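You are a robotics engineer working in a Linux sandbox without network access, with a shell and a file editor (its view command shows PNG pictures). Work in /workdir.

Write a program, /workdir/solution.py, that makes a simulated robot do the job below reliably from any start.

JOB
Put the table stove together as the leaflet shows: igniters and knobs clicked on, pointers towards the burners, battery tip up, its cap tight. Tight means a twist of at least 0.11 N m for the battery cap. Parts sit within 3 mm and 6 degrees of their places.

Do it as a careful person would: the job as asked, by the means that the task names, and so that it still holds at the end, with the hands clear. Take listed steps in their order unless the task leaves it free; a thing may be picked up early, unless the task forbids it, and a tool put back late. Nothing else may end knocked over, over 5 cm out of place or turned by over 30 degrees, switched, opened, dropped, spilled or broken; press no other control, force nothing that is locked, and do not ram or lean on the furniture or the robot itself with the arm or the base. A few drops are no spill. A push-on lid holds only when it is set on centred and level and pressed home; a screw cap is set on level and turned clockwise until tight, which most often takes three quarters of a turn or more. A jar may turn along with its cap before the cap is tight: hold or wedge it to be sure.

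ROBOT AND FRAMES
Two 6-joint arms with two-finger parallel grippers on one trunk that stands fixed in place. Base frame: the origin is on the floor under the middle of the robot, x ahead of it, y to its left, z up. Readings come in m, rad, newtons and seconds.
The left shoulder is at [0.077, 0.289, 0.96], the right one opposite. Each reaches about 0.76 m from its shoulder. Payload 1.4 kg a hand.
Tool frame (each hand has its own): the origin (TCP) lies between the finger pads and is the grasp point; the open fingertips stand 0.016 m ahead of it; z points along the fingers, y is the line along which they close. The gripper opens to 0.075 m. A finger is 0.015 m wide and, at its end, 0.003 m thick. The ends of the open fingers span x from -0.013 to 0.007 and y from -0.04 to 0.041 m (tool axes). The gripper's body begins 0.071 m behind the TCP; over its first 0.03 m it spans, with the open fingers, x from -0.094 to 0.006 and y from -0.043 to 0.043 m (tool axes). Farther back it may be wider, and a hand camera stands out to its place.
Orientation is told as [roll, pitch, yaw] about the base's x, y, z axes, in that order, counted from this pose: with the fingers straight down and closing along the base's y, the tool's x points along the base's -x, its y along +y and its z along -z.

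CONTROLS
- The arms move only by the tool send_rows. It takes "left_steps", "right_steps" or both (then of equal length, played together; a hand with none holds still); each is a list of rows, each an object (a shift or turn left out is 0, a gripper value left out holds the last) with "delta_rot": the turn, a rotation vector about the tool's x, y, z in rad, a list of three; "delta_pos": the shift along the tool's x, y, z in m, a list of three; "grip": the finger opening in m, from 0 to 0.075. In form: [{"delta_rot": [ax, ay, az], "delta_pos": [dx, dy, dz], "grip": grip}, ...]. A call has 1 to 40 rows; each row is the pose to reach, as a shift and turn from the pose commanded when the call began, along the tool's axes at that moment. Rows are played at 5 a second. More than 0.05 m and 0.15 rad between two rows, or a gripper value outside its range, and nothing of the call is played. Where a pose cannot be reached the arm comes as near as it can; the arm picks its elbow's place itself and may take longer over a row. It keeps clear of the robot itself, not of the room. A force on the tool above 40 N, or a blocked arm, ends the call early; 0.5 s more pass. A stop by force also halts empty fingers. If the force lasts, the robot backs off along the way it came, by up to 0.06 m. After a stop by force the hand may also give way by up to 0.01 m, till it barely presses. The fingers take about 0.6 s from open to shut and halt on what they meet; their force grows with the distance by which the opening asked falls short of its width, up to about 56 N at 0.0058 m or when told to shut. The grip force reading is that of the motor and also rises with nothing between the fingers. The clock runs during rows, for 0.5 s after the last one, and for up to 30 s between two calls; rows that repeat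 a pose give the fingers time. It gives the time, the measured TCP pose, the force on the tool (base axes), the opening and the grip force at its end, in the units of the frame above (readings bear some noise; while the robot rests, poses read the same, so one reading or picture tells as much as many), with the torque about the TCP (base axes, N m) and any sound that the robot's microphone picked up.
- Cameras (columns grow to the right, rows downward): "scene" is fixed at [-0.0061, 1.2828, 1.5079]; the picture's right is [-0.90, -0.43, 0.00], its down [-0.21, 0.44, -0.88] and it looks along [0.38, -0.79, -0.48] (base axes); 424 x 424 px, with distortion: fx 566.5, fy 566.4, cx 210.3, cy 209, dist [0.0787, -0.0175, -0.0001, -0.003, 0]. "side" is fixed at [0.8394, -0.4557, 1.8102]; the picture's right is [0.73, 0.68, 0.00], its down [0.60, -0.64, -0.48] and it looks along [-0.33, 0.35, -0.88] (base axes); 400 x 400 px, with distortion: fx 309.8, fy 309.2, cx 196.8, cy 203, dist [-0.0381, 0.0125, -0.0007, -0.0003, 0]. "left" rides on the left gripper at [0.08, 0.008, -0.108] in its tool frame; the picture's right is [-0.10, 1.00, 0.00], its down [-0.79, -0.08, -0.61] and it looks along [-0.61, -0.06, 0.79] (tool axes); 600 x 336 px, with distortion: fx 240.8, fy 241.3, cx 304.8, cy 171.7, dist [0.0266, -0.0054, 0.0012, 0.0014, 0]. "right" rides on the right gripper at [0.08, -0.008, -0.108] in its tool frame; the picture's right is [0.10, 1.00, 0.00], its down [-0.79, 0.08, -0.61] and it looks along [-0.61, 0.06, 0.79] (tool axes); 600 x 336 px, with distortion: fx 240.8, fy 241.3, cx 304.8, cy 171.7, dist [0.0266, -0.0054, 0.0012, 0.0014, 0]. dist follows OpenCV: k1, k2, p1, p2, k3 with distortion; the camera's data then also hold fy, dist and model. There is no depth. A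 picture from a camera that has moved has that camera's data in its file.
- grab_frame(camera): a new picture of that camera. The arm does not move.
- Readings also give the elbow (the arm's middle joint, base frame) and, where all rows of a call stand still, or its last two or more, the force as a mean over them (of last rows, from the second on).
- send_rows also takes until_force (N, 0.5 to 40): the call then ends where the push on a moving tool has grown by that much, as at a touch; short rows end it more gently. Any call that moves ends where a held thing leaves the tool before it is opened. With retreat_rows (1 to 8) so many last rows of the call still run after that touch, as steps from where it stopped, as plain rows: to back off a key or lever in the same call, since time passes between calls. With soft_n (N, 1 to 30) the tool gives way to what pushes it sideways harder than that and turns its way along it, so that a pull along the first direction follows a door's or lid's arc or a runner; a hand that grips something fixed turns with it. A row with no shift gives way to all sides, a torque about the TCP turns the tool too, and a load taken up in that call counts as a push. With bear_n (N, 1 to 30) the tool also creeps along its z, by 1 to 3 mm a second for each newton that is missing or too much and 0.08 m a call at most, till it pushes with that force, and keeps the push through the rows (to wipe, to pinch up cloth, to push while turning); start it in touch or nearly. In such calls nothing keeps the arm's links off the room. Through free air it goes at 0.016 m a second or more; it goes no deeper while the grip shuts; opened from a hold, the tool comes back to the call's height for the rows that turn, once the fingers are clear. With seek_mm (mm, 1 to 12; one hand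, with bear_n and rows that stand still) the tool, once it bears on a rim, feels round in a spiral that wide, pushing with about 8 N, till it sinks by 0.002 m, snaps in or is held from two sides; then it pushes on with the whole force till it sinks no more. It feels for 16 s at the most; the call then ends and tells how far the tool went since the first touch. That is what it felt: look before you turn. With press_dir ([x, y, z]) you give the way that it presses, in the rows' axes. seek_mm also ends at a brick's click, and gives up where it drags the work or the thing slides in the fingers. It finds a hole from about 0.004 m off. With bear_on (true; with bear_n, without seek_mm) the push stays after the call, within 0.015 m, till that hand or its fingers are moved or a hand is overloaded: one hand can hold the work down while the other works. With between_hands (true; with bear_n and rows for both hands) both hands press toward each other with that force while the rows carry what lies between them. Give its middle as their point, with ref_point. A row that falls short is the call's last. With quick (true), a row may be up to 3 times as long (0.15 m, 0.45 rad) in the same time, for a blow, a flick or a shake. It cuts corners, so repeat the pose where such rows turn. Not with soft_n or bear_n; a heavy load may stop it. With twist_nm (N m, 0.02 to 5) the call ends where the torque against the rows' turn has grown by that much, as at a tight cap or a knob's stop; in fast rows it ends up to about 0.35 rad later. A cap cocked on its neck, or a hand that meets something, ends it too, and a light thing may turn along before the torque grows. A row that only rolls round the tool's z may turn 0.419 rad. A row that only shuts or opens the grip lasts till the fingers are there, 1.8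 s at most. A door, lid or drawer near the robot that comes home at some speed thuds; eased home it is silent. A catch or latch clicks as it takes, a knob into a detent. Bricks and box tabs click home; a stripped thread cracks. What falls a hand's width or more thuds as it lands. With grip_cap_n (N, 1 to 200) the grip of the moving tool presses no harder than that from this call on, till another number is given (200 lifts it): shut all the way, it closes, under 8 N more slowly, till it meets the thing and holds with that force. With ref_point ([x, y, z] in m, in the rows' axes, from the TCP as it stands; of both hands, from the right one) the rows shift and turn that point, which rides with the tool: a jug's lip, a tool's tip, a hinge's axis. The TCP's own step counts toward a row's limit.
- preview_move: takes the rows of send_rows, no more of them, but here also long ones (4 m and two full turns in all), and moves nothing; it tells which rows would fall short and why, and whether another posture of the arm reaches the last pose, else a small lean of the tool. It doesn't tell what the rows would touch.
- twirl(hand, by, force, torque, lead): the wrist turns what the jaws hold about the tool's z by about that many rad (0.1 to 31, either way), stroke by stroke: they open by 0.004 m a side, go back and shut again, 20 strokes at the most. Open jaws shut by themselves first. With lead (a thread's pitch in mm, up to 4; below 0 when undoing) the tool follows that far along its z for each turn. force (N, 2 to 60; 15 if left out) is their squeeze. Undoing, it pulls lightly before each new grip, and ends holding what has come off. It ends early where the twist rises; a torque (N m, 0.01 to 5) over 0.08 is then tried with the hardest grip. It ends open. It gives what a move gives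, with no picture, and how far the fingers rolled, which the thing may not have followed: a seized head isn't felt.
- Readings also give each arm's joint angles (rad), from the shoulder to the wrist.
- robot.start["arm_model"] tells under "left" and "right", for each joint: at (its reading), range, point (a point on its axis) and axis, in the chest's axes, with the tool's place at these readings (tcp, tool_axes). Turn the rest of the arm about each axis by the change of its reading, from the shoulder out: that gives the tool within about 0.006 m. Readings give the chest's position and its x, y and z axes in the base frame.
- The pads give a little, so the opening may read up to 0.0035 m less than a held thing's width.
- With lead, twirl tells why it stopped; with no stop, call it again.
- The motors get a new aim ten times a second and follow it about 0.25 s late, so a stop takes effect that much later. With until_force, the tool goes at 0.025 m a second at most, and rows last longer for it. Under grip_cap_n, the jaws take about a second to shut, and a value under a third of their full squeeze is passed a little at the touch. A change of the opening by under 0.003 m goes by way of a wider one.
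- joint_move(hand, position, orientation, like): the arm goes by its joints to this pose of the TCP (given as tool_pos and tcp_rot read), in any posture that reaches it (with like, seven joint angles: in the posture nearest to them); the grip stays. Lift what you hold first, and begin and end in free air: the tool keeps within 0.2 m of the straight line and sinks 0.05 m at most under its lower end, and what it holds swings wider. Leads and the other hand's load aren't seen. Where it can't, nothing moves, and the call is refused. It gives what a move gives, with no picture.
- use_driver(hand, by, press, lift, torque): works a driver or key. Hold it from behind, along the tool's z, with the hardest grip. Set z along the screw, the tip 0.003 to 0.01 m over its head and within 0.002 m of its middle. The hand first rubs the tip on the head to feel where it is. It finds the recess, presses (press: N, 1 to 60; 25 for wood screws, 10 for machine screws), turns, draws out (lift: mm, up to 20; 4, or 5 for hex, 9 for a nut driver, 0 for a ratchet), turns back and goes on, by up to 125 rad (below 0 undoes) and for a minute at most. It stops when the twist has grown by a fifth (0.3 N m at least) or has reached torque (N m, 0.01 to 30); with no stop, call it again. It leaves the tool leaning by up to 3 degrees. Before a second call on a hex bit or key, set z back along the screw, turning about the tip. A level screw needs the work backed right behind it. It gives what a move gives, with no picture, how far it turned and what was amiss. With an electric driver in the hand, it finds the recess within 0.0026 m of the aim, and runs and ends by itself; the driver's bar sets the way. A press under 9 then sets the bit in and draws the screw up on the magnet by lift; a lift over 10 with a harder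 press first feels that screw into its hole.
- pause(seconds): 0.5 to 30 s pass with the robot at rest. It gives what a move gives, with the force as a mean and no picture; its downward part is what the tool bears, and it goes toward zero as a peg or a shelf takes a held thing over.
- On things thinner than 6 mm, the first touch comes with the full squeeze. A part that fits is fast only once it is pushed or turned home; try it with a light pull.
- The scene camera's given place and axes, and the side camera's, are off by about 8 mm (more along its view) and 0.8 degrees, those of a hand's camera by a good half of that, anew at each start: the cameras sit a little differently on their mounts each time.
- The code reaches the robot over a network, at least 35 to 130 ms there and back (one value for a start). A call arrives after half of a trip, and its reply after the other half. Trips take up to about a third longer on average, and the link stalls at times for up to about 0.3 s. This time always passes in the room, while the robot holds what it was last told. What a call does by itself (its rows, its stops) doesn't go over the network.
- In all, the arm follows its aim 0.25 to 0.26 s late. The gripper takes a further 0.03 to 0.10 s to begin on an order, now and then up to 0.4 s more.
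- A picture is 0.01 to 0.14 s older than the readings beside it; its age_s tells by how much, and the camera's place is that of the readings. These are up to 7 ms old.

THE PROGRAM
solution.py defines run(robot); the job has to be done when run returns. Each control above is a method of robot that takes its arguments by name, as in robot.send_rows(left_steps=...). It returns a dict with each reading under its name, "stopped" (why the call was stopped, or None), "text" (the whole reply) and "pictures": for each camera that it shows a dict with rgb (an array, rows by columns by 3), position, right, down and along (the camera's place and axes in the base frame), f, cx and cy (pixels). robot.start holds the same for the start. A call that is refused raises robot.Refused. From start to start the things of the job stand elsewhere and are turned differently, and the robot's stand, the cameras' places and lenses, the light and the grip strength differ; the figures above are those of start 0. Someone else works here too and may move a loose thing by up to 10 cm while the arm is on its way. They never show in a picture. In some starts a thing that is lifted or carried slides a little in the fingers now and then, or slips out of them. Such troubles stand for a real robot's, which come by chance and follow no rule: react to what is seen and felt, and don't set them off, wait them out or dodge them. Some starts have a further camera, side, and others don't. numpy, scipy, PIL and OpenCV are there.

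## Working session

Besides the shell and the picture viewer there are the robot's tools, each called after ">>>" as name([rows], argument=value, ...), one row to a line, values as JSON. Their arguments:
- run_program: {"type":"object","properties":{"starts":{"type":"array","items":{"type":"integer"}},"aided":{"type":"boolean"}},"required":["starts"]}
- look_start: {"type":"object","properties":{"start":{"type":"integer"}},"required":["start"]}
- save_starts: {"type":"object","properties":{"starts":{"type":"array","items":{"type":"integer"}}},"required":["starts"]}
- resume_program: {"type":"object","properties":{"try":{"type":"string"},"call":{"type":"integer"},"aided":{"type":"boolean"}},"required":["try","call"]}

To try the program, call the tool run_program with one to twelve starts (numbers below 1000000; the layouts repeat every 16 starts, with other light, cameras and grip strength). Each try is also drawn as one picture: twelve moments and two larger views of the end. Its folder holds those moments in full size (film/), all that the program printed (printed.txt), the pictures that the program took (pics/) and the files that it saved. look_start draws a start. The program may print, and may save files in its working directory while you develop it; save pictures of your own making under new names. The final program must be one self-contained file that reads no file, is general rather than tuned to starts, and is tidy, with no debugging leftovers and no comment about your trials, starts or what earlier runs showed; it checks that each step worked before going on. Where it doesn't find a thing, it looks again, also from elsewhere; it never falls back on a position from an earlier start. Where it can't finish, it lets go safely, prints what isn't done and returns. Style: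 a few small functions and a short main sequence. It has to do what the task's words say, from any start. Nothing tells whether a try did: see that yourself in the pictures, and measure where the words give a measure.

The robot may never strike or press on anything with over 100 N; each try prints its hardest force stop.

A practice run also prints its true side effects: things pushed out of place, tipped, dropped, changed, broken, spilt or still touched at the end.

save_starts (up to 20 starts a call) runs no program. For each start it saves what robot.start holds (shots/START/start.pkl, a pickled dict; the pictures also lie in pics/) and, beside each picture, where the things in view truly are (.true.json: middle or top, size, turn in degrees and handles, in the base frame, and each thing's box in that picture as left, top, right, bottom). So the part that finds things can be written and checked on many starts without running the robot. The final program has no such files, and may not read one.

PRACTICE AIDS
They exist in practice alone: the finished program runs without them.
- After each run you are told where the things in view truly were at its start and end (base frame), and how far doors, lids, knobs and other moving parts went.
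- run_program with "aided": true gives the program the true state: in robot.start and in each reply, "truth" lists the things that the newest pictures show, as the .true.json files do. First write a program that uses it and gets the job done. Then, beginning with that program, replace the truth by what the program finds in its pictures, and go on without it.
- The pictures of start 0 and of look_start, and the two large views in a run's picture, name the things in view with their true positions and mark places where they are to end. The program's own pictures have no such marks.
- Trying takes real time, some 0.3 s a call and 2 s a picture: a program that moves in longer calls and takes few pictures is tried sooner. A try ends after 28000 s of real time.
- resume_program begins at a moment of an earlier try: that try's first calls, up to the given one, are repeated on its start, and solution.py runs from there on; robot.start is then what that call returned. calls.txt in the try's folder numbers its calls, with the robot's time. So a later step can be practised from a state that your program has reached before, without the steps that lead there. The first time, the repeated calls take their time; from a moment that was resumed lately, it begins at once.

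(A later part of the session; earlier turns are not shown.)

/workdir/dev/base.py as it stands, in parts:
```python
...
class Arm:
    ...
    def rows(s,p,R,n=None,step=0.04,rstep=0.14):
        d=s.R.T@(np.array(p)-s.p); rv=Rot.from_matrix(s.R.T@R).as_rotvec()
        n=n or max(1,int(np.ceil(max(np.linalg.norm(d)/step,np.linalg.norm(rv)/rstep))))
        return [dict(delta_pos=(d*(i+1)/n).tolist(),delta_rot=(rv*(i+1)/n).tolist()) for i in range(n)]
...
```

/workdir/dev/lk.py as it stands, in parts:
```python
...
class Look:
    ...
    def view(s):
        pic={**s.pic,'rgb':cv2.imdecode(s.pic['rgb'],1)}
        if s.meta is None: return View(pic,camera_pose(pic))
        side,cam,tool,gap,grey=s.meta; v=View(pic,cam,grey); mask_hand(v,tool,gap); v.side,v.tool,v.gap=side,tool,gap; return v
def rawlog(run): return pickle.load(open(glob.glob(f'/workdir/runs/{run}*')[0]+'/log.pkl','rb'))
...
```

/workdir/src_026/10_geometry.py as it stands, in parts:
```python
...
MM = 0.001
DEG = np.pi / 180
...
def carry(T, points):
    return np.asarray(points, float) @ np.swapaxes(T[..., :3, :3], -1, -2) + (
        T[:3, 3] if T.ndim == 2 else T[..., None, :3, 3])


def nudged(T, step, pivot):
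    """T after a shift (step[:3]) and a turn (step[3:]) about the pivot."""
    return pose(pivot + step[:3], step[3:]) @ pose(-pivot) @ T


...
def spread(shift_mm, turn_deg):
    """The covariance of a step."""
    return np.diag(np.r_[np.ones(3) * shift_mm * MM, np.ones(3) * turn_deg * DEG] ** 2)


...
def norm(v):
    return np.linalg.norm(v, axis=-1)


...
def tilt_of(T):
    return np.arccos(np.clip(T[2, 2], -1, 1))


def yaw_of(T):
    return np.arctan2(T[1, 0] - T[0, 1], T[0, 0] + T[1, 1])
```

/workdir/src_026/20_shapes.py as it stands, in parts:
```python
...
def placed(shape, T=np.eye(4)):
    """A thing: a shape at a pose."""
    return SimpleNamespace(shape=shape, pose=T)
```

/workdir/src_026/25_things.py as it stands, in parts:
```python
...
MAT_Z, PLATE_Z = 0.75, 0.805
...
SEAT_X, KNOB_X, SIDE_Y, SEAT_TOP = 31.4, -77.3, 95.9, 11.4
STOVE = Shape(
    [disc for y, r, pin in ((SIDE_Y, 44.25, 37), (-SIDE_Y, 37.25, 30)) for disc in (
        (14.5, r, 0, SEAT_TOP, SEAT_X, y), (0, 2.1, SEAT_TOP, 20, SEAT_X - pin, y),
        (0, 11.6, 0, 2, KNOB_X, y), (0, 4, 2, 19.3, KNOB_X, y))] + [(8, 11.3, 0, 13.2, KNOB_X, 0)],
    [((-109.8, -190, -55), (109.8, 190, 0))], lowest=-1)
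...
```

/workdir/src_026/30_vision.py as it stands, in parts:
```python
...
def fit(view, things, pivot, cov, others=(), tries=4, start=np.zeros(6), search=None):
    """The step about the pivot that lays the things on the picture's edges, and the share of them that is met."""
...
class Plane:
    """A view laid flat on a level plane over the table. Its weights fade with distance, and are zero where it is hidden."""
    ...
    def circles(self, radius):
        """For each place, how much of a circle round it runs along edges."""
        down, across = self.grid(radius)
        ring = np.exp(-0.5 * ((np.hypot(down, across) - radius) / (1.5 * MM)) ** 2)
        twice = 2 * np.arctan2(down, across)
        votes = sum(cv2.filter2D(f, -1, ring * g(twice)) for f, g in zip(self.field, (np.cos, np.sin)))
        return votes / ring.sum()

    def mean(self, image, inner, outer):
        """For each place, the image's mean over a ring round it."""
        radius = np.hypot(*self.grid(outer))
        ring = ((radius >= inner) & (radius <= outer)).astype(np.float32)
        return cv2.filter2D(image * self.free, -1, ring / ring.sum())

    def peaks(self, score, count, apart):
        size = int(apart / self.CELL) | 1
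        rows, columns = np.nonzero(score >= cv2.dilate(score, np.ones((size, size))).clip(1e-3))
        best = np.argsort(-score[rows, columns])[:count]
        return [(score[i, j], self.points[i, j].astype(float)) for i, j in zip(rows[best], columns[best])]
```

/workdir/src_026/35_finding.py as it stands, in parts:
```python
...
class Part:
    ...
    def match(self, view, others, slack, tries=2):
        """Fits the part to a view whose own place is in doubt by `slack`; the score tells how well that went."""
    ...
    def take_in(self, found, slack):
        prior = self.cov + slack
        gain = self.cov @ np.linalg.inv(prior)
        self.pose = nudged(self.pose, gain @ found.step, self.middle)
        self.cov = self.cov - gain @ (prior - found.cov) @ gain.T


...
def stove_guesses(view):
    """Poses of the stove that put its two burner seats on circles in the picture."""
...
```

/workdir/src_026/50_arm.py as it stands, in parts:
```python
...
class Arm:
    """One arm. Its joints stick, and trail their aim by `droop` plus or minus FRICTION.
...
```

```bash
cd /workdir/dev && cat lk.py | cut -c1-240; cat > t_sv.py <<'EOF'
from t_body import *
def first_views(run,n=40):
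    """the views of find_stove, with the arm's uncorrected pose"""
    log=rawlog(run); start=log[0][2]; unp=lambda p:{**p,'rgb':cv2.imdecode(p['rgb'],1)}
    start={**start,'pictures':{c:unp(p) for c,p in start['pictures'].items()}}
    class R:
        class Refused(Exception): pass
        def joint_move(s,**k): raise s.Refused
    R.start=start; arms={s:Arm(R(),s) for s in('left','right')}; out=[]
    for name,kw,r,t in log[1:n]:
        if name=='grab_frame':
            a=arms[kw['camera']]; a.aim=None; a.take_in(r if a.side+'_tool_pos' in r else last); a.picture=unp(r['pictures'][a.side]); out.append((a.side,a.view()))
        elif r: last=r
    return out
if __name__=='__main__':
  for side,v in first_views('026_start1163'):
    print(side)
    plane=Plane(v, PLATE_Z + SEAT_TOP * MM)
    for r in STOVE.discs[[0, 4], 1]: print('  ',[(round(float(s),2),(p[:2]*1e3).round().tolist()) for s,p in plane.peaks(plane.circles(r), 5, 0.04)])
    for seen in stove_guesses(v):
        o=[]; s0=seen
        for needed in (0.15, 0.25, 0.6):
            pivot = carry(seen, [SEAT_X * MM, 0, 0]); found = fit(v, [placed(STOVE, seen)], pivot, spread([3, 3, 5], [3, 3.5, 1.2]), tries=12); seen = nudged(seen, found.step, pivot); o.append(round(found.support,2))
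        print('     ',(s0[:3,3]*1e3).round(),round(yaw_of(s0)/DEG),o,(seen[:3,3]*1e3).round(),round(tilt_of(seen)/DEG,1))
EOF
python t_sv.py
```

```text
from dv import *
K={k.name:k.shape for k in LEAFLET}; K['stove']=STOVE
class Look:
    def __init__(s,pic): s.pic=pic; s.things=[]; s.tag=None; s.meta=None
    @property
    def view(s):
        pic={**s.pic,'rgb':cv2.imdecode(s.pic['rgb'],1)}
        if s.meta is None: return View(pic,camera_pose(pic))
        side,cam,tool,gap,grey=s.meta; v=View(pic,cam,grey); mask_hand(v,tool,gap); v.side,v.tool,v.gap=side,tool,gap; return v
def rawlog(run): return pickle.load(open(glob.glob(f'/workdir/runs/{run}*')[0]+'/log.pkl','rb'))
def looks(run):
    out={}; k=0
    for n,kw,r,t in rawlog(run)[1:]:
        if n=='base': k=kw
        elif n!='note':
            k+=1
            if n=='grab_frame': kp=k; out[k]=Look(list(r['pictures'].values())[0])
        elif kw[0]=='look':
            L=out[kp]; L.meta=kw[1:6]; things,L.tag=kw[6:8]
            L.things=[(a,T) for a,T in L.things if not(len(things)==1 and a==things[0][0] and norm(T[:3,3]-things[0][1][:3,3])<0.02)]+things
    return out
def crop(L,size=300,half=75,dots=True,at=(0,0,0.012)):
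    v=L.view; k=size/2/half; c=v.pixel(carry(v.tool,at)) if hasattr(v,'tool') else np.array([305,205.])
    im=cv2.warpAffine(v.rgb,np.array([[-k,0,size/2+k*c[0]],[0,-k,size/2+k*c[1]]]),(size,size),flags=cv2.INTER_CUBIC)
    if dots and L.things:
        for u in size/2-k*(v.pixel(edges_in(v,[Th(K[a],T) for a,T in L.things]).points)-c): cv2.circle(im,tuple(np.round(u*16).astype(int)),13,(255,0,255),-1,cv2.LINE_AA,4)
    return im
if __name__=='__main__':
    ims=[];lab=[]; half=int(os.environ.get('H',100)); size=int(os.environ.get('S',400))
    for spec in sys.argv[1:]:
        run,ks=spec.split(':'); A=looks(run)
        for r in ks.split(','):
            lo,hi=(r.split('-')*2)[:2]
            for k in A:
                if int(lo)<=k<=int(hi):
                    ims.append(crop(A[k],size,half,not os.environ.get('RAW')) if half else overlay(A[k].view,[Th(K[a],T) for a,T in A[k].things if not os.environ.get('RAW')],1)[::-1,::-1]); lab.append(k)
    sheet(ims,min(len(ims),1600//size if half else 3),'v/a.png',1,lab)
left
   [(0.9, [626.0, 178.0]), (0.36, [600.0, -182.0]), (0.34, [604.0, 20.0]), (0.32, [454.0, -16.0]), (0.32, [776.0, -170.0])]
   [(0.83, [622.0, 184.0]), (0.46, [598.0, 14.0]), (0.42, [444.0, -168.0]), (0.37, [588.0, -164.0]), (0.33, [556.0, 76.0])]
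      [618. 102. 769.] -10 [np.float64(0.22), np.float64(0.23), np.float64(0.23)] [615. 102. 771.] 5.8
      [684. 100. 767.] 174 [np.float64(0.24), np.float64(0.25), np.float64(0.26)] [685.  94. 770.] 1.4
      [625. -80. 810.] -179 [np.float64(0.5), np.float64(0.52), np.float64(0.52)] [632. -86. 807.] 2.9
      [574. -76. 796.] -5 [np.float64(0.17), np.float64(0.18), np.float64(0.17)] [577. -77. 804.] 6.8
left
   [(0.79, [610.0, -336.0]), (0.75, [598.0, -184.0]), (0.41, [600.0, 16.0]), (0.37, [546.0, -254.0]), (0.33, [610.0, 154.0])]
   [(0.76, [606.0, -344.0]), (0.59, [594.0, 10.0]), (0.54, [582.0, -170.0]), (0.36, [538.0, -236.0]), (0.33, [612.0, 148.0])]
      [ 628. -327.  758.] 3 [np.float64(0.25), np.float64(0.25), np.float64(0.26)] [ 631. -327.  757.] 3.3
      [ 667. -290.  772.] -170 [np.float64(0.23), np.float64(0.23), np.float64(0.23)] [ 670. -288.  781.] 1.6
      [624. -85. 808.] -179 [np.float64(0.5), np.float64(0.52), np.float64(0.52)] [628. -89. 808.] 2.9
      [ 544. -182.  772.] -92 [np.float64(0.15), np.float64(0.16), np.float64(0.16)] [ 544. -179.  774.] 5.3
left
   [(0.9, [628.0, 182.0]), (0.54, [598.0, 10.0]), (0.49, [598.0, -182.0]), (0.38, [786.0, -34.0]), (0.37, [530.0, -304.0])]
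   [(0.84, [620.0, 186.0]), (0.75, [606.0, 12.0]), (0.57, [584.0, -164.0]), (0.47, [612.0, -304.0]), (0.42, [598.0, -194.0])]
      [611.  99. 781.] -7 [np.float64(0.26), np.float64(0.28), np.float64(0.29)] [603. 104. 787.] 3.0
      [657.  93. 789.] 173 [np.float64(0.23), np.float64(0.24), np.float64(0.24)] [658.  93. 797.] 8.8
      [631. -84. 807.] 178 [np.float64(0.56), np.float64(0.56), np.float64(0.56)] [630. -85. 809.] 2.3
      [713.  15. 799.] -104 [np.float64(0.29), np.float64(0.29), np.float64(0.3)] [713.  19. 802.] 1.0
left
   [(0.75, [628.0, 328.0]), (0.68, [628.0, 204.0]), (0.68, [610.0, -188.0]), (0.39, [728.0, 380.0]), (0.38, [750.0, 386.0])]
   [(0.69, [610.0, 336.0]), (0.59, [606.0, 18.0]), (0.59, [628.0, 196.0]), (0.55, [596.0, -164.0]), (0.45, [556.0, 154.0])]
      [592. 114. 799.] -7 [np.float64(0.22), np.float64(0.22), np.float64(0.22)] [597. 109. 801.] 3.7
      [622. -69. 823.] -179 [np.float64(0.42), np.float64(0.47), np.float64(0.47)] [633. -79. 817.] 2.7
      [567. 255. 800.] -22 [np.float64(0.16), np.float64(0.17), np.float64(0.17)] [564. 257. 806.] 6.0
      [688. 265. 821.] 148 [np.float64(0.19), np.float64(0.21), np.float64(0.22)] [692. 270. 820.] 2.4
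left
   [(0.77, [618.0, -318.0]), (0.73, [596.0, -184.0]), (0.37, [600.0, 16.0]), (0.34, [772.0, -40.0]), (0.34, [454.0, -240.0])]
   [(0.75, [610.0, -324.0]), (0.58, [582.0, -166.0]), (0.48, [602.0, 8.0]), (0.38, [446.0, -168.0]), (0.36, [764.0, -38.0])]
      [630. -89. 805.] 178 [np.float64(0.44), np.float64(0.45), np.float64(0.45)] [634. -91. 803.] 3.2
      [ 662. -110.  833.] 131 [np.float64(0.16), np.float64(0.16), np.float64(0.17)] [ 667. -111.  833.] 2.7
      [ 528. -338.  788.] 62 [np.float64(0.18), np.float64(0.18), np.float64(0.18)] [ 528. -334.  782.] 4.4
      [ 547. -111.  796.] -127 [np.float64(0.19), np.float64(0.19), np.float64(0.19)] [ 545. -110.  796.] 2.2
left
   [(0.84, [624.0, 188.0]), (0.42, [606.0, 20.0]), (0.38, [596.0, -176.0]), (0.36, [606.0, 310.0]), (0.35, [536.0, 154.0])]
   [(0.83, [612.0, 188.0]), (0.49, [530.0, 156.0]), (0.42, [610.0, 12.0]), (0.42, [588.0, -170.0]), (0.4, [500.0, 244.0])]
      [614. 100. 782.] -5 [np.float64(0.25), np.float64(0.28), np.float64(0.27)] [612.  96. 780.] 5.4
      [685.  99. 767.] 178 [np.float64(0.23), np.float64(0.25), np.float64(0.26)] [678. 101. 778.] 8.9
      [572. 259. 774.] -26 [np.float64(0.14), np.float64(0.15), np.float64(0.15)] [573. 257. 781.] 3.4
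      [567. -73. 804.] -5 [np.float64(0.3), np.float64(0.32), np.float64(0.32)] [569. -75. 812.] 7.6
```

```bash
cd /workdir && awk '$1>=597 && $1<=735' runs/026_start1164/trace.txt | grep -v "  appr" | sed 's/  */ /g' | cut -c1-130
```

```text
597 stove 0.56 len 5490 sur 1.4 step 0.0 -0.3 0.1
597 sits True 0.86 -0.5 -0.3 -0.1 tilt 0.2 yaw 0.0
597 == 17 battery cap cpu 145
597 plan right 10.9 True
599 stove 0.53 len 1411 sur 1.8 step 0.9 0.0 0.5
601 inspect True 0.69 moved 0.1 -0.3 -1.7 at 240.4 -255.1 738.9 tilt 0
601 plan right 10.8 True
604 recheck 0.79 sur 1.0 step -0.6 0.7 0.3 
606 recheck 0.73 sur 2.5 step 0.8 1.2 -0.1 
611 send t1356 F -1.5 -1.4 6.9 Mz -0.21 stopped in row 8 (right hand): the force on the tool passed its limit at 44 N (the reading
611 TROUBLE approach the arm was stopped: stopped in row 8 (right hand): the force on the tool passed its limit at 44 N (the readi
611 TROUBLE pick the arm was stopped: stopped in row 8 (right hand): the force on the tool passed its limit at 44 N (the readings 
611 plan right 17.6 True
613 stove 0.53 len 1666 sur 1.5 step 0.6 0.5 0.4
615 inspect True 0.66 moved -0.2 -0.1 0.6 at 240.2 -254.0 739.7 tilt 0
615 way clear 22.9 -24.7 0.0
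618 stove 0.54 len 4649 sur 1.4 step 0.6 -0.2 -0.7
620 stove 0.53 len 4660 sur 1.4 step -0.2 -0.3 -0.2
622 stove 0.54 len 3274 sur 1.0 step -0.2 -0.1 -0.2
625 push 8.2 -8.8 5.2 F -13.3 13.8 -1.0 moved -4.3 6.0 0.9 snap
626 push 8.9 -9.9 5.7 F -12.7 14.7 -1.4 moved -5.8 7.7 1.4 snap
627 push 9.9 -11.2 6.4 F -11.2 13.9 -2.0 moved -5.6 8.2 1.7 snap
628 push 10.9 -12.7 7.2 F -12.7 14.4 -2.9 moved -6.5 7.6 1.7 snap
629 push 12.1 -14.1 8.0 F -11.6 13.8 -2.9 moved -7.3 6.7 1.8 snap
630 push 13.4 -15.3 8.8 F -13.1 14.1 -3.8 moved -7.9 7.2 1.8 snap
631 push 14.8 -16.5 9.5 F -14.4 15.7 -2.9 moved -9.4 10.4 1.8 snap
632 push 15.9 -17.8 10.3 F -16.6 17.4 -0.8 moved -12.0 12.6 2.1 snap
633 push 17.1 -19.0 11.0 F -18.0 21.0 2.6 moved -14.5 14.8 2.5 snap
634 push 18.4 -20.2 11.7 F -20.4 22.8 3.4 moved -16.7 17.3 3.1 snap
635 push 19.6 -21.4 12.5 F -21.6 23.7 5.4 moved -19.3 19.6 3.4 snap
636 push 20.9 -22.5 13.2 F -23.0 24.4 6.6 moved -21.9 21.8 3.8 snap
637 push 22.2 -23.6 13.9 F -23.8 25.9 8.4 moved -24.2 23.9 4.0 snap
638 push 23.6 -24.6 14.6 F -24.6 27.8 9.4 moved -26.8 26.5 4.1 snap
639 drag left 22.9 -24.7 0.0 got 2.3 -1.4 0.0 gap 22.4 pitch 48
643 refind -0.4 1.8 yaw -0.2 from origin 1.9 0.5 -0.1
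643 way clear 21.0 -25.4 0.0
646 stove 0.55 len 5440 sur 1.6 step -1.5 -1.6 0.4
648 stove 0.56 len 5004 sur 1.9 step 0.6 -0.3 0.6
650 stove 0.54 len 4120 sur 1.0 step 0.3 0.0 0.2
653 push 7.6 -9.2 5.2 F -8.1 13.5 -1.7 moved -4.5 5.2 -0.3 
654 push 8.4 -10.1 5.7 F -7.9 15.8 -1.1 moved -6.4 6.8 -0.0 
655 push 9.6 -11.3 6.4 F -9.5 15.9 -1.8 moved -6.6 6.9 -0.1 
656 push 10.8 -12.6 7.1 F -9.7 16.6 -1.7 moved -6.3 6.9 0.1 
657 push 11.9 -13.8 7.8 F -11.8 17.8 -2.1 moved -6.4 6.9 0.2 
658 push 13.1 -15.0 8.6 F -11.4 16.3 -3.1 moved -6.8 7.0 0.4 
659 push 14.3 -16.3 9.3 F -13.4 19.2 -2.2 moved -8.3 9.3 0.5 
660 push 15.4 -17.5 10.0 F -15.2 21.7 -1.5 moved -10.3 11.2 0.7 
661 push 16.5 -18.5 10.7 F -9.7 16.9 -2.6 moved -0.7 1.5 0.9 
662 push 15.3 -17.2 9.9 F -15.1 21.5 -1.0 moved -9.4 11.2 0.9 
663 push 16.3 -18.4 10.6 F -5.4 12.1 -6.5 moved 4.0 -6.1 1.4 
664 drag right 21.0 -25.4 0.0 got 31.7 -37.8 0.0 gap 22.0 pitch 52
668 refind -2.6 5.6 yaw 2.1 from origin 31.8 -25.7 6.5
668 plan right 2.9 True
671 recheck 0.83 sur 1.6 step 0.6 1.5 0.4 
673 recheck 0.78 sur 0.7 step 0.4 0.1 0.1 
675 recheck 0.76 sur 1.0 step 0.0 0.5 -0.1 
677 picked right z 740.1 pitch 10 gap 31.6
679 stove 0.57 len 4930 sur 1.1 step 0.4 0.6 0.2
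679 load 0.84 sur 0.4 step -0.1 0.3 -0.1 at -2.5 0.6 33.8 tilt 0.2 gap 31.6
681 stove 0.56 len 4941 sur 0.8 step 0.0 0.1 0.1
681 load 0.85 sur 0.5 step -0.2 0.4 -0.1 at -0.1 2.2 27.3 tilt 0.3 gap 31.6
683 stove 0.54 len 4578 sur 1.3 step 0.3 -0.2 0.3
683 load 0.82 sur 0.4 step -0.2 0.4 -0.1 at 0.0 0.3 11.5 tilt 0.2 gap 31.6
686 send {'bear_n': 3} t1520 F -1.8 -0.2 7.0 Mz -0.01 []
687 stove 0.52 len 4539 sur 0.9 step -0.0 -0.1 -0.1
687 load 0.85 sur 0.4 step -0.1 0.3 -0.1 at -0.5 0.0 0.0 tilt 0.5 gap 31.6
690 stove 0.58 len 4895 sur 1.5 step -0.1 -0.5 -0.3
690 sits True 0.92 -0.5 0.1 0.0 tilt 0.3 yaw 0.0
690 way clear -16.2 18.0 0.0
692 stove 0.55 len 4727 sur 1.9 step 0.1 -0.2 -0.1
694 stove 0.56 len 4385 sur 2.2 step 0.0 0.5 0.5
696 stove 0.57 len 3629 sur 0.8 step 0.0 0.2 0.1
699 push -8.0 8.9 5.2 F 7.0 -9.5 -5.1 moved 4.2 -4.4 3.2 
700 push -8.7 9.6 5.6 F -1.5 -0.7 -2.1 moved -8.8 20.9 3.4 
701 drag right -16.2 18.0 0.0 got -21.1 35.0 0.0 gap 31.7 pitch 56
709 TROUBLE refind_stove the stove was not found again
709 TROUBLE drag_stove the stove was not found again
709 == 18 battery cap cpu 205
713 thread 1.9 right
717 send {'bear_n': 4, 'twist_nm': 0.25} t1583 F 4.1 0.4 7.1 Mz 0.08 []
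720 thread 1.9 right
724 send {'bear_n': 4, 'twist_nm': 0.25} t1602 F 4.5 -0.7 6.8 Mz 0.15 []
727 thread 1.9 right
732 send {'bear_n': 4, 'twist_nm': 0.25} t1623 F 5.1 -0.3 5.6 Mz 0.10 []
735 thread 1.9 right
```

View /workdir/runs/026_start1164/film.png

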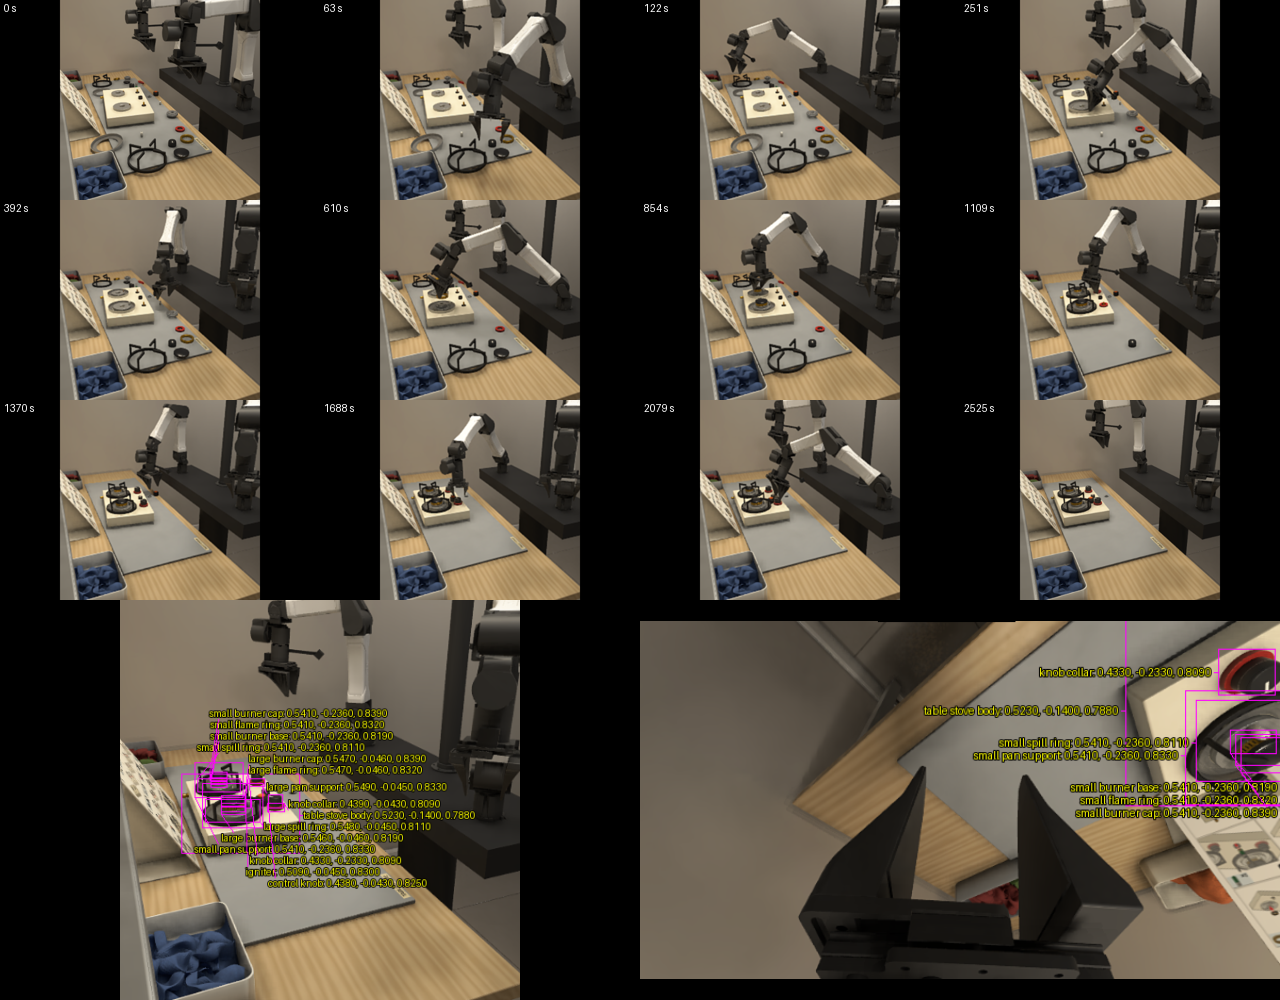

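```bash
cd /workdir && awk '$1>=737' runs/026_start1152/trace.txt | grep -v "  stove" | sed 's/  */ /g' | cut -c1-110 | tail -52; echo; grep -v "  stove\|  appr\|  recheck\|  push\|  load\|  ease" runs/026_start1157/trace.txt | sed 's/  */ /g' | cut -c1-120 | sed -n '/== 3 /,/== 4 /p'
```

```text
784 appr 0.7 -0.2 -2.5 | 0.1 0.0 -0.0
785 appr -2.9 -1.0 -1.4 | -0.2 0.6 0.1
786 appr 1.3 0.7 -0.6 | 0.0 -0.2 0.1
787 appr 1.5 0.9 -0.3 | 0.1 -0.2 -0.0
790 ease 0.9 -0.5 1.8
790 send {'bear_n': 4, 'twist_nm': 0.25} t1853 F -10.8 -10.2 5.5 Mz 0.13 []
793 thread 4.1 right
794 appr 0.6 -0.1 3.9 | 0.2 -0.2 0.0
795 appr -0.3 -1.1 -0.0 | -0.2 0.0 -0.0
798 ease 0.7 -0.4 2.0
798 send {'bear_n': 4, 'twist_nm': 0.25} t1874 F -8.9 -8.3 4.7 Mz 0.14 []
801 thread 2.5 right
802 appr 0.1 1.4 2.2 | 0.2 -0.2 0.3
803 appr -1.4 -0.1 -3.5 | -0.2 0.1 0.1
804 appr -0.1 0.3 2.2 | -0.0 -0.1 -0.1
807 ease 0.7 -0.4 2.0
807 send {'bear_n': 4, 'twist_nm': 0.25} t1897 F -8.1 -9.5 5.2 Mz 0.10 []
810 thread 2.0 right
811 appr -2.9 -1.3 -4.1 | -0.4 0.6 0.1
812 appr 1.9 0.6 3.4 | 0.1 -0.5 -0.2
813 appr 1.9 1.8 1.2 | 0.2 -0.3 0.0
814 appr 0.1 -0.1 -0.9 | -0.1 0.0 0.1
817 ease 1.0 -0.2 2.2
817 send {'bear_n': 4, 'twist_nm': 0.25} t1923 F -9.1 -9.0 5.2 Mz 0.11 []
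820 thread 2.1 right
821 appr -1.0 -0.4 1.0 | 0.1 0.2 0.2
824 ease 0.8 -0.9 2.2
824 send {'bear_n': 4, 'twist_nm': 0.25} t1941 F -9.2 -9.8 5.6 Mz 0.24 []
827 send t1944 F -4.5 -5.4 -1.1 Mz 0.09 stopped in row 3 (right hand): the force on the tool passed its limit 
828 thread 0.6 right
829 appr 0.9 0.6 2.4 | 0.2 -0.3 -0.2
830 appr 0.4 0.1 1.0 | 0.0 -0.1 0.1
833 send {'bear_n': 4, 'twist_nm': 0.25} t1956 F -9.7 -6.6 -2.7 Mz -0.27 stopped in row 3 (right hand): the to
836 thread 0.8 right
837 appr -0.6 0.2 -3.3 | -0.1 0.3 0.2
838 appr -1.0 -0.7 -4.8 | -0.3 0.4 -0.1
839 appr -0.4 -0.6 -2.9 | -0.0 -0.0 -0.1
840 appr 0.9 0.4 7.1 | 0.1 -0.3 -0.1
840 screwed False right 120
844 appr -0.6 -0.2 -0.5 | -0.4 0.0 -0.0
845 thread -0.0 right
846 appr -0.8 0.4 1.9 | 0.2 -0.1 -0.0
847 appr -0.3 -0.2 -1.4 | -0.3 -0.0 0.1
850 send {'bear_n': 4, 'twist_nm': 0.25} t1990 F -8.4 -5.4 -2.4 Mz -0.30 stopped in row 3 (right hand): the to
853 thread -0.1 right
854 appr -1.3 0.4 0.3 | -0.1 0.3 0.3
855 appr 0.9 1.3 -0.3 | 0.1 -0.2 -0.2
856 appr -0.8 -0.8 -2.5 | -0.1 0.1 -0.1
857 appr 0.4 0.1 1.7 | 0.0 -0.1 0.1
860 send {'bear_n': 4, 'twist_nm': 0.25} t2008 F -6.0 -5.6 -2.8 Mz 0.02 stopped in row 3 (right hand): the tor
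861 screwed True right 105
863 END cpu 213

235 == 3 igniter cpu 149
284 search 1 ['0.27 721.2 -421.7 749.9']
284 plan left inf True
293 inspect False 0.27 moved 0.0 0.0 0.0 at 721.4 -409.2 749.9 tilt 90
297 inspect True 0.69 moved 0.5 -0.1 -0.2 at 406.6 -6.7 748.3 tilt 0
307 picked left z 748.3 pitch -10 gap 31.7
321 inspect True 0.63 moved -1.2 -0.9 -0.2 at 368.9 -206.3 747.7 tilt 20
333 picked right z 748.7 pitch 15 gap 41.5
350 inspect True 0.54 moved 1.7 0.3 0.1 at 370.5 93.0 744.3 tilt 26
359 picked right z 744.6 pitch -10 gap 56.6
373 inspect True 0.41 moved -0.9 -0.3 -1.1 at 368.5 -99.3 738.0 tilt 0
386 picked left z 738.1 pitch -10 gap 12.6
398 way clear -86.1 0.0 0.0
423 drag right -86.1 0.0 0.0 got -85.1 -4.7 0.0 gap 23.1 pitch 59
427 refind 1.0 -1.2 yaw 0.4 from origin -84.1 -4.8 1.2
477 search 2 ['0.64 718.2 -99.6 761.9']
477 plan left inf True
480 inspect True 0.59 moved 1.6 1.1 -0.5 at 719.7 -98.6 748.9 tilt 0
485 inspect True 0.40 moved 1.2 -3.2 -2.5 at 486.2 203.1 745.2 tilt 0
497 picked left z 744.2 pitch -5 gap 32.4
506 way clear 27.1 70.0 0.0
535 drag right 27.1 70.0 0.0 got 17.5 42.6 0.0 gap 22.5 pitch 45
539 refind -0.9 -1.0 yaw 1.1 from origin -67.9 29.0 -3.5
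539 way clear 10.6 29.8 0.0
561 drag right 10.6 29.8 0.0 got 0.8 2.3 0.0 gap 22.1 pitch 45
565 refind -1.0 -4.3 yaw 0.2 from origin -68.1 26.6 -3.6
565 way clear 10.8 32.1 0.0
585 send t1386 F 0.5 -0.3 -0.9 Mz 0.05 stopped in row 4 (left hand): the held thing left the tool; the commanded pose is
586 drag left 10.8 32.1 0.0 got 50.7 97.4 0.0 gap 0.0 pitch 46
594 TROUBLE refind_stove the stove was not found again
594 TROUBLE drag_stove the stove was not found again
594 plan right 12.6 True
609 TROUBLE pick the grasp missed it
609 plan right 14.6 True
622 inspect True 0.62 moved -1.4 -0.7 0.6 at 734.4 -63.5 748.8 tilt 0
622 inspect True 0.62 moved 13.8 34.5 1.1 at 734.4 -63.5 748.8 tilt 0
622 plan left inf True
622 plan left inf True
626 inspect True 0.62 moved -2.1 -1.3 0.9 at 732.3 -64.7 749.7 tilt 0
626 way clear -1.4 24.7 0.0
640 send t1549 F 0.2 0.8 -1.0 Mz 0.11 stopped in row 4 (left hand): the held thing left the tool; the commanded pose is 
641 drag left -1.4 24.7 0.0 got 16.2 53.0 0.0 gap 0.2 pitch 59
649 TROUBLE refind_stove the stove was not found again
649 TROUBLE drag_stove the stove was not found again
649 plan right 14.2 True
656 TROUBLE approach it is out of reach
656 TROUBLE pick it is out of reach
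656 plan left inf True
657 FAILED 3 cap
659 == 4 large burner base cpu 437
```

```bash
cd /workdir && awk '$1>=366 && $1<=392' runs/026_start1156/trace.txt | sed 's/  */ /g' | cut -c1-150; cd dev; python - <<'EOF'
from t_body import *
for run,ks in (('026_start1152',range(823,829)),('026_start1156',range(378,383)),('026_start1164',range(606,612)),('025_start1146',range(1104,1109))):
    k=0; print(run)
    for n,kw,r,t in rawlog(run)[1:]:
        if n=='note': continue
        k+=1
        if k in ks and n!='grab_frame':
            s='right' if 'right_steps' in kw or kw.get('hand')=='right' else 'left'; rows=kw.get(s+'_steps',[])
            print(k,n,len(rows),'first',rows and (np.round(np.array(rows[0]['delta_pos'])*1e3),np.round(rows[0]['delta_rot'],2)),'pos',np.round(np.array(r[s+'_tool_pos'])*1e3),np.round(r[s+'_tcp_rot'],2),'F',r[s+'_ft_force'],'gap',r[s+'_finger_gap'],(r['stopped'] or '')[:300])
EOF
```

```text
366 appr -1.4 -0.2 -1.8 | -0.0 0.1 0.3
367 recheck 0.70 sur 1.4 step 0.7 0.2 1.0 
368 appr -1.7 -1.3 -0.9 | -0.2 0.3 0.1
369 recheck 0.67 sur 0.8 step 0.2 -0.0 0.2 
370 appr 0.3 0.3 2.8 | -0.2 -0.2 -0.1
371 appr -1.5 -0.6 1.9 | -0.2 0.3 -0.2
372 appr 3.4 1.4 3.4 | -0.0 -0.5 0.2
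373 appr 3.3 1.5 3.2 | 0.1 -0.5 0.1
374 recheck 0.68 sur 1.0 step -0.0 0.4 -0.1 
375 appr 3.1 1.2 3.3 | 0.1 -0.8 0.1
376 appr 3.0 1.2 3.2 | 0.1 -0.7 0.0
377 appr 2.9 1.2 3.0 | 0.1 -0.7 0.0
378 appr 2.6 1.0 2.9 | 0.1 -0.7 0.0
379 recheck 0.69 sur 1.8 step -0.5 -0.0 -0.6 
381 send t825 F 0.2 0.1 1.9 Mz 0.02 stopped in row 1 (right hand): the force on the tool passed its limit at 40 N (the readings are from []
383 picked right z 748.5 pitch -15 gap 42.6
385 stove 0.61 len 5321 sur 2.2 step -0.3 0.8 -1.1
385 load 0.72 sur 1.7 step -1.6 -0.2 -1.0 at -2.0 0.8 26.5 tilt 1.2 gap 42.6
386 appr -1.9 -0.3 -11.9 | 0.3 1.3 0.1
387 appr -0.4 0.9 1.3 | 0.0 0.0 -0.0
388 stove 0.61 len 5305 sur 1.0 step -0.0 -0.2 -0.0
388 load 0.70 sur 2.2 step -2.2 -0.3 -0.2 at -2.3 1.0 22.4 tilt 11.4 gap 42.6 SLID
389 appr -1.7 -0.2 -1.5 | -0.2 0.3 -0.1
390 appr 0.9 0.3 1.5 | 0.0 -0.1 -0.1
391 appr -0.3 0.3 0.7 | 0.0 -0.0 0.2
392 stove 0.59 len 4877 sur 1.8 step -0.0 0.5 -0.3
392 load 0.72 sur 3.8 step 0.4 0.2 1.4 at -0.8 0.1 10.5 tilt 7.0 gap 42.6
026_start1152
823 send_rows 21 first (array([-10.,  -2.,  -9.]), array([0.05, 0.01, 0.05])) pos [477.  55. 839.] [ 0.08 -0.53 -0.28] F [-9.2, -9.8, 5.6] gap 0.0316 
824 joint_move 0 first [] pos [478.  54. 841.] [ 0.08 -0.54 -0.28] F [-0.8, -1.7, 1.5] gap 0.0316 
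825 send_rows 1 first (array([-0., -0.,  0.]), array([-0., -0., -0.])) pos [478.  54. 842.] [ 0.08 -0.54 -0.28] F [3.0, 3.3, 1.2] gap 0.0528 
826 send_rows 20 first (array([-13.,  -1.,  -4.]), array([-0.07, -0.03, -0.09])) pos [478.  52. 834.] [ 0.06 -0.54 -0.21] F [-4.5, -5.4, -1.1] gap 0.0528 stopped in row 3 (right hand): the force on the tool passed its limit at 40 N (the readings are from after the stop); the commanded pose is now the measured one
827 joint_move 0 first [] pos [478.  52. 834.] [ 0.07 -0.54 -0.22] F [-2.4, -2.7, -0.8] gap 0.0528 
026_start1156
378 send_rows 8 first (array([-21.,  10., -24.]), array([ 0.02, -0.06,  0.03])) pos [ 358. -154.  770.] [ 0.03 -0.27  0.04] F [-1.9, 2.7, 16.9] gap 0.0639 
380 send_rows 1 first (array([-0., -0.,  0.]), array([-0., -0., -0.])) pos [ 363. -153.  773.] [ 0.04 -0.28  0.04] F [0.2, 0.1, 1.9] gap 0.0427 stopped in row 1 (right hand): the force on the tool passed its limit at 40 N (the readings are from after the stop); the commanded pose is now the measured one
381 joint_move 0 first [] pos [ 362. -152.  773.] [ 0.04 -0.28  0.04] F [1.1, 0.0, 0.4] gap 0.0423 
382 send_rows 10 first (array([ 3.,  1., -1.]), array([-0.01,  0.02,  0.  ])) pos [ 351. -157.  787.] [ 0.03 -0.24  0.04] F [-0.1, 0.3, -3.8] gap 0.0426 
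026_start1164
607 send_rows 8 first (array([-17.,   7.,  -3.]), array([ 0.04, -0.07,  0.02])) pos [ 253. -272.  769.] [-0.    0.19 -0.52] F [-4.0, -4.0, 24.8] gap 0.0524 
608 send_rows 8 first (array([-16.,   7.,  -4.]), array([ 0.05, -0.06,  0.02])) pos [ 252. -272.  768.] [-0.02  0.19 -0.52] F [-5.7, -3.5, 30.5] gap 0.0524 
609 send_rows 8 first (array([-14.,   7.,  -6.]), array([ 0.05, -0.06,  0.02])) pos [ 252. -272.  767.] [-0.03  0.18 -0.52] F [-7.0, -5.4, 35.7] gap 0.0521 
610 send_rows 8 first (array([-6.,  2., -8.]), array([ 0.06, -0.02,  0.02])) pos [ 252. -273.  771.] [-0.03  0.18 -0.53] F [-1.5, -1.4, 6.9] gap 0.0546 stopped in row 8 (right hand): the force on the tool passed its limit at 44 N (the readings are from after the stop); the commanded pose is now the measured one
611 joint_move 0 first [] pos [ 252. -273.  771.] [-0.03  0.18 -0.53] F [-0.8, -0.9, 1.0] gap 0.0516 
025_start1146
1104 send_rows 22 first (array([ -6., -10.,  -4.]), array([ 0.03, -0.  ,  0.13])) pos [ 371. -134.  850.] [ 0.03 -0.12 -0.04] F [4.9, 3.5, 8.5] gap 0.0186 
1105 joint_move 0 first [] pos [ 372. -133.  850.] [ 0.03 -0.12 -0.04] F [0.2, 1.3, 1.2] gap 0.0186 
1106 send_rows 1 first (array([ 0., -0.,  0.]), array([-0., -0., -0.])) pos [ 372. -132.  851.] [ 0.04 -0.12 -0.04] F [0.4, 0.2, 0.4] gap 0.0458 
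1107 send_rows 23 first (array([11., -3., 29.]), array([ 0.  ,  0.03, -0.07])) pos [ 363. -136.  822.] [ 0.02 -0.08  0.04] F [-0.1, -0.8, 2.5] gap 0.0458 stopped in row 4 (right hand): the force on the tool passed its limit at 40 N (the readings are from after the stop); the commanded pose is now the measured one
1108 joint_move 0 first [] pos [ 363. -136.  822.] [ 0.02 -0.08  0.04] F [-0.2, 0.6, 0.7] gap 0.0458 
```

```bash
cd /workdir/dev && cat > t_st.py <<'EOF'
from t_sv import *
runs=sorted(os.path.basename(d) for d in glob.glob('/workdir/runs/02[0-6]_*') if os.path.exists(d+'/log.pkl'))
part=int(sys.argv[1]); F=[]
for run in runs[part::2]:
    log=rawlog(run)
    if log[1][0]=='base': continue
    out=[]; seen_sides={}
    V=first_views(run,24); firsts=[next((v for s,v in V if s==side),None) for side in('left','right')]
    for v in firsts:
        if v is None: continue
        o=[]
        for seen in stove_guesses(v):
            for _ in range(2):
                pivot = carry(seen, [SEAT_X * MM, 0, 0]); found = fit(v, [placed(STOVE, seen)], pivot, spread([3, 3, 5], [3, 3.5, 1.2]), tries=12); seen = nudged(seen, found.step, pivot)
            o.append((round(float(found.support),2),seen))
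        o.sort(key=lambda e:-e[0])
        out.append('%s sat%.2f'%([s for s,T in o if T is o[0][1] or norm(T-o[0][1]).max()>0.03][:2],(v.rgb.min(-1)>250).mean()) if o else 'none')
    G={}
    for n,kw,r,t in log:
        if n=='note' and kw[0]=='look' and kw[5] is not None: G[kw[1]]=int(np.mean(kw[5]))
    print(run,G,*out,flush=True)
EOF
(timeout 500 python t_st.py 0 > /tmp/a0.txt 2>&1 &) ; sleep 4; timeout 500 python t_st.py 1 > /tmp/a1.txt 2>&1; sleep 5; sort /tmp/a0.txt /tmp/a1.txt | sed "s/'left'/L/;s/'right'/R/;s/_start/ /"
```

```text
022 1098 {L: 136, R: 142} [0.75, 0.3] sat0.00 [0.25, 0.25] sat0.00
022 1099 {L: 133, R: 141} [0.67, 0.28] sat0.00 [0.69, 0.3] sat0.00
023 1090 {L: 125, R: 121} [0.79, 0.31] sat0.00 [0.83, 0.3] sat0.00
023 1092 {L: 122, R: 131} [0.78, 0.24] sat0.00 [0.83, 0.26] sat0.00
023 1103 {L: 133, R: 132} [0.76, 0.31] sat0.00 [0.26, 0.25] sat0.01
023 1114 {L: 134, R: 113} [0.77, 0.31] sat0.00 [0.3, 0.3] sat0.00
023 1115 {L: 140, R: 147} [0.66, 0.33] sat0.00 [0.76, 0.4] sat0.00
024 1122 {L: 137, R: 126} [0.81, 0.32] sat0.00 [0.82, 0.23] sat0.00
024 1124 {L: 164, R: 149} [0.78, 0.25] sat0.06 [0.85, 0.32] sat0.00
024 1125 {L: 149, R: 162} [0.81, 0.32] sat0.00 [0.83, 0.29] sat0.00
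024 1130 {L: 137, R: 137} [0.76, 0.32] sat0.00 [0.24, 0.24] sat0.00
024 1131 {L: 147, R: 148} [0.33, 0.27] sat0.00 [0.69, 0.25] sat0.00
025 1138 {L: 123, R: 125} [0.8, 0.33] sat0.00 [0.83, 0.28] sat0.00
025 1139 {L: 115, R: 127} [0.83, 0.24] sat0.00 [0.81, 0.32] sat0.00
025 1140 {L: 137, R: 128} [0.78, 0.24] sat0.00 [0.83, 0.29] sat0.00
025 1141 {L: 142, R: 121} [0.85, 0.3] sat0.00 [0.84, 0.3] sat0.00
025 1145 {L: 161, R: 150} [0.85, 0.27] sat0.02 [0.85, 0.29] sat0.00
025 1146 {L: 144, R: 140} [0.76, 0.31] sat0.00 [0.26, 0.25] sat0.00
025 1147 {L: 136, R: 140} [0.29, 0.24] sat0.00 [0.77, 0.3] sat0.00
026 1152 {L: 148, R: 167} [0.84, 0.34] sat0.00 [0.34, 0.29] sat0.09
026 1153 {L: 145, R: 142} [0.85, 0.28] sat0.00 [0.83, 0.34] sat0.00
026 1156 {L: 131, R: 130} [0.78, 0.22] sat0.00 [0.86, 0.31] sat0.00
026 1157 {L: 118, R: 135} [0.83, 0.25] sat0.00 [0.84, 0.31] sat0.00
026 1162 {L: 130, R: 121} [0.76, 0.33] sat0.00 [0.24, 0.23] sat0.00
026 1163 {} [0.52, 0.25] sat0.15
026 1164 {L: 144, R: 145} [0.77, 0.35] sat0.00 [0.33, 0.26] sat0.00
```

```bash
cd /workdir/dev && cat > t_fz.py <<'EOF'
from t_body import *
import re
rows=[]
for d in sorted(glob.glob('/workdir/runs/02[56]_*')):
    run=os.path.basename(d); A={}
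    for l in open(d+'/trace.txt'):
        m=re.match(r'(\d+)   appr (\S+) (\S+) (\S+)',l)
        if m: A[int(m[1])]=[float(x) for x in m.groups()[1:]]
    k=0
    for n,kw,r,t in rawlog(run)[1:]:
        if n=='note': continue
        k+=1
        if k in A and n=='send_rows':
            s='right' if 'right_steps' in kw else 'left'; rows.append([*A[k],*r[s+'_ft_force'],int(run[-4:]),k])
R=np.array(rows); print(len(R))
for lo,hi in ((-99,-4),(-4,-1.5),(-1.5,1.5),(1.5,4),(4,99)):
    s=R[(R[:,2]>=lo)&(R[:,2]<hi)]; print(lo,hi,len(s),'Fz pct',np.percentile(s[:,5],[1,10,50,90,95,99,100]).round(1),'n>13',(s[:,5]>13).sum(),'n>17',(s[:,5]>17).sum())
s=R[R[:,5]>15]
np.set_printoptions(suppress=True,linewidth=200); print(s[:70])
EOF
python t_fz.py
```

```text
3240
-99 -4 200 Fz pct [-1.2 -0.1  1.6  3.6  5.8 11.  15.3] n>13 1 n>17 0
-4 -1.5 516 Fz pct [-1.1  0.4  1.9  3.3  3.7  7.1  9.2] n>13 0 n>17 0
-1.5 1.5 1563 Fz pct [-1.1  0.9  2.3  3.4  3.9  6.8 14.4] n>13 3 n>17 0
1.5 4 622 Fz pct [-1.1  0.9  2.4  7.8 10.  16.2 23.6] n>13 18 n>17 4
4 99 339 Fz pct [-0.6  1.   2.5 11.  22.9 35.3 36.9] n>13 31 n>17 25
[[   2.1   -2.3    3.5    3.9   -0.7   15.9 1138.   283. ]
 [   0.6   -3.2    3.3    2.8    0.3   16.3 1138.   284. ]
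 [  -0.7    0.1    3.8   -1.8    3.9   16.8 1140.   300. ]
 [  -0.6    0.1    3.6   -4.7    2.    15.7 1140.   301. ]
 [  -0.6    0.2    3.4   -3.7    1.9   17.9 1140.   303. ]
 [  -0.5    0.2    3.3   -5.8    1.6   19.2 1140.   304. ]
 [  -0.7    0.1    3.    -6.6    0.7   23.  1140.   305. ]
 [  -0.6    0.1    3.    -6.3    3.3   23.6 1140.   306. ]
 [  -3.6   -5.2   16.4   -2.2    1.4   17.  1146.  1099. ]
 [  -3.6   -5.2   15.3   -5.2    0.3   22.5 1146.  1100. ]
 [  -3.3   -5.2   14.4   -5.8    0.    27.4 1146.  1101. ]
 [  -4.9   -6.2    9.9   -7.3   -0.1   29.8 1146.  1102. ]
 [   9.1  -19.8  -11.7   -1.9   -3.    15.3 1146.  1110. ]
 [   2.9    1.2    3.    -1.5    1.7   15.6 1156.   377. ]
 [   2.6    1.     2.9   -1.9    2.7   16.9 1156.   378. ]
 [  -0.5   -2.3   35.5   -1.9   -0.5   22.4 1157.   678. ]
 [  -0.8   -2.    34.4   -3.9   -0.1   29.2 1157.   679. ]
 [  -3.5   -3.3   28.5   -2.7   -0.2   34.6 1157.   680. ]
 [   5.1   -5.7   28.2   -0.8   -1.7   36.9 1157.   685. ]
 [   4.7   -5.    28.1    0.9   -1.9   36.9 1157.   686. ]
 [   5.5   -5.5   28.1   -0.1   -1.8   36.5 1157.   687. ]
 [   2.8   -0.6   17.2    1.7    2.9   21.5 1157.   774. ]
 [   3.    -2.    16.6    1.2    3.6   23.4 1157.   775. ]
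 [   3.    -2.3   15.9    1.4    2.9   25.  1157.   777. ]
 [   3.    -3.3   16.2   -1.1    1.8   24.1 1157.   778. ]
 [   3.1   -3.9   16.5   -1.2    2.2   22.8 1157.   779. ]
 [   3.3   -4.9   16.2   -0.8    1.8   22.7 1157.   781. ]
 [   3.5   -5.    15.8   -0.4    1.4   23.8 1157.   782. ]
 [   3.7   -5.9   16.3   -0.5    1.9   22.3 1157.   783. ]
 [   3.9   -6.3   16.2    1.3    2.4   24.8 1157.   785. ]
 [   3.6   -7.7   16.2   -1.2    1.4   22.9 1157.   786. ]
 [   4.    -7.9   16.2   -1.7    1.8   23.6 1157.   787. ]
 [   4.2   -8.    21.7   -1.7    2.    24.9 1157.   788. ]
 [   1.5   -0.4    7.9    5.6   -1.3   17.3 1162.   232. ]
 [   0.7    0.4   10.5   -4.    -4.    24.8 1164.   607. ]
 [  -0.8    0.3    8.9   -5.7   -3.5   30.5 1164.   608. ]
 [  -1.1    0.3    8.    -7.    -5.4   35.7 1164.   609. ]]
```

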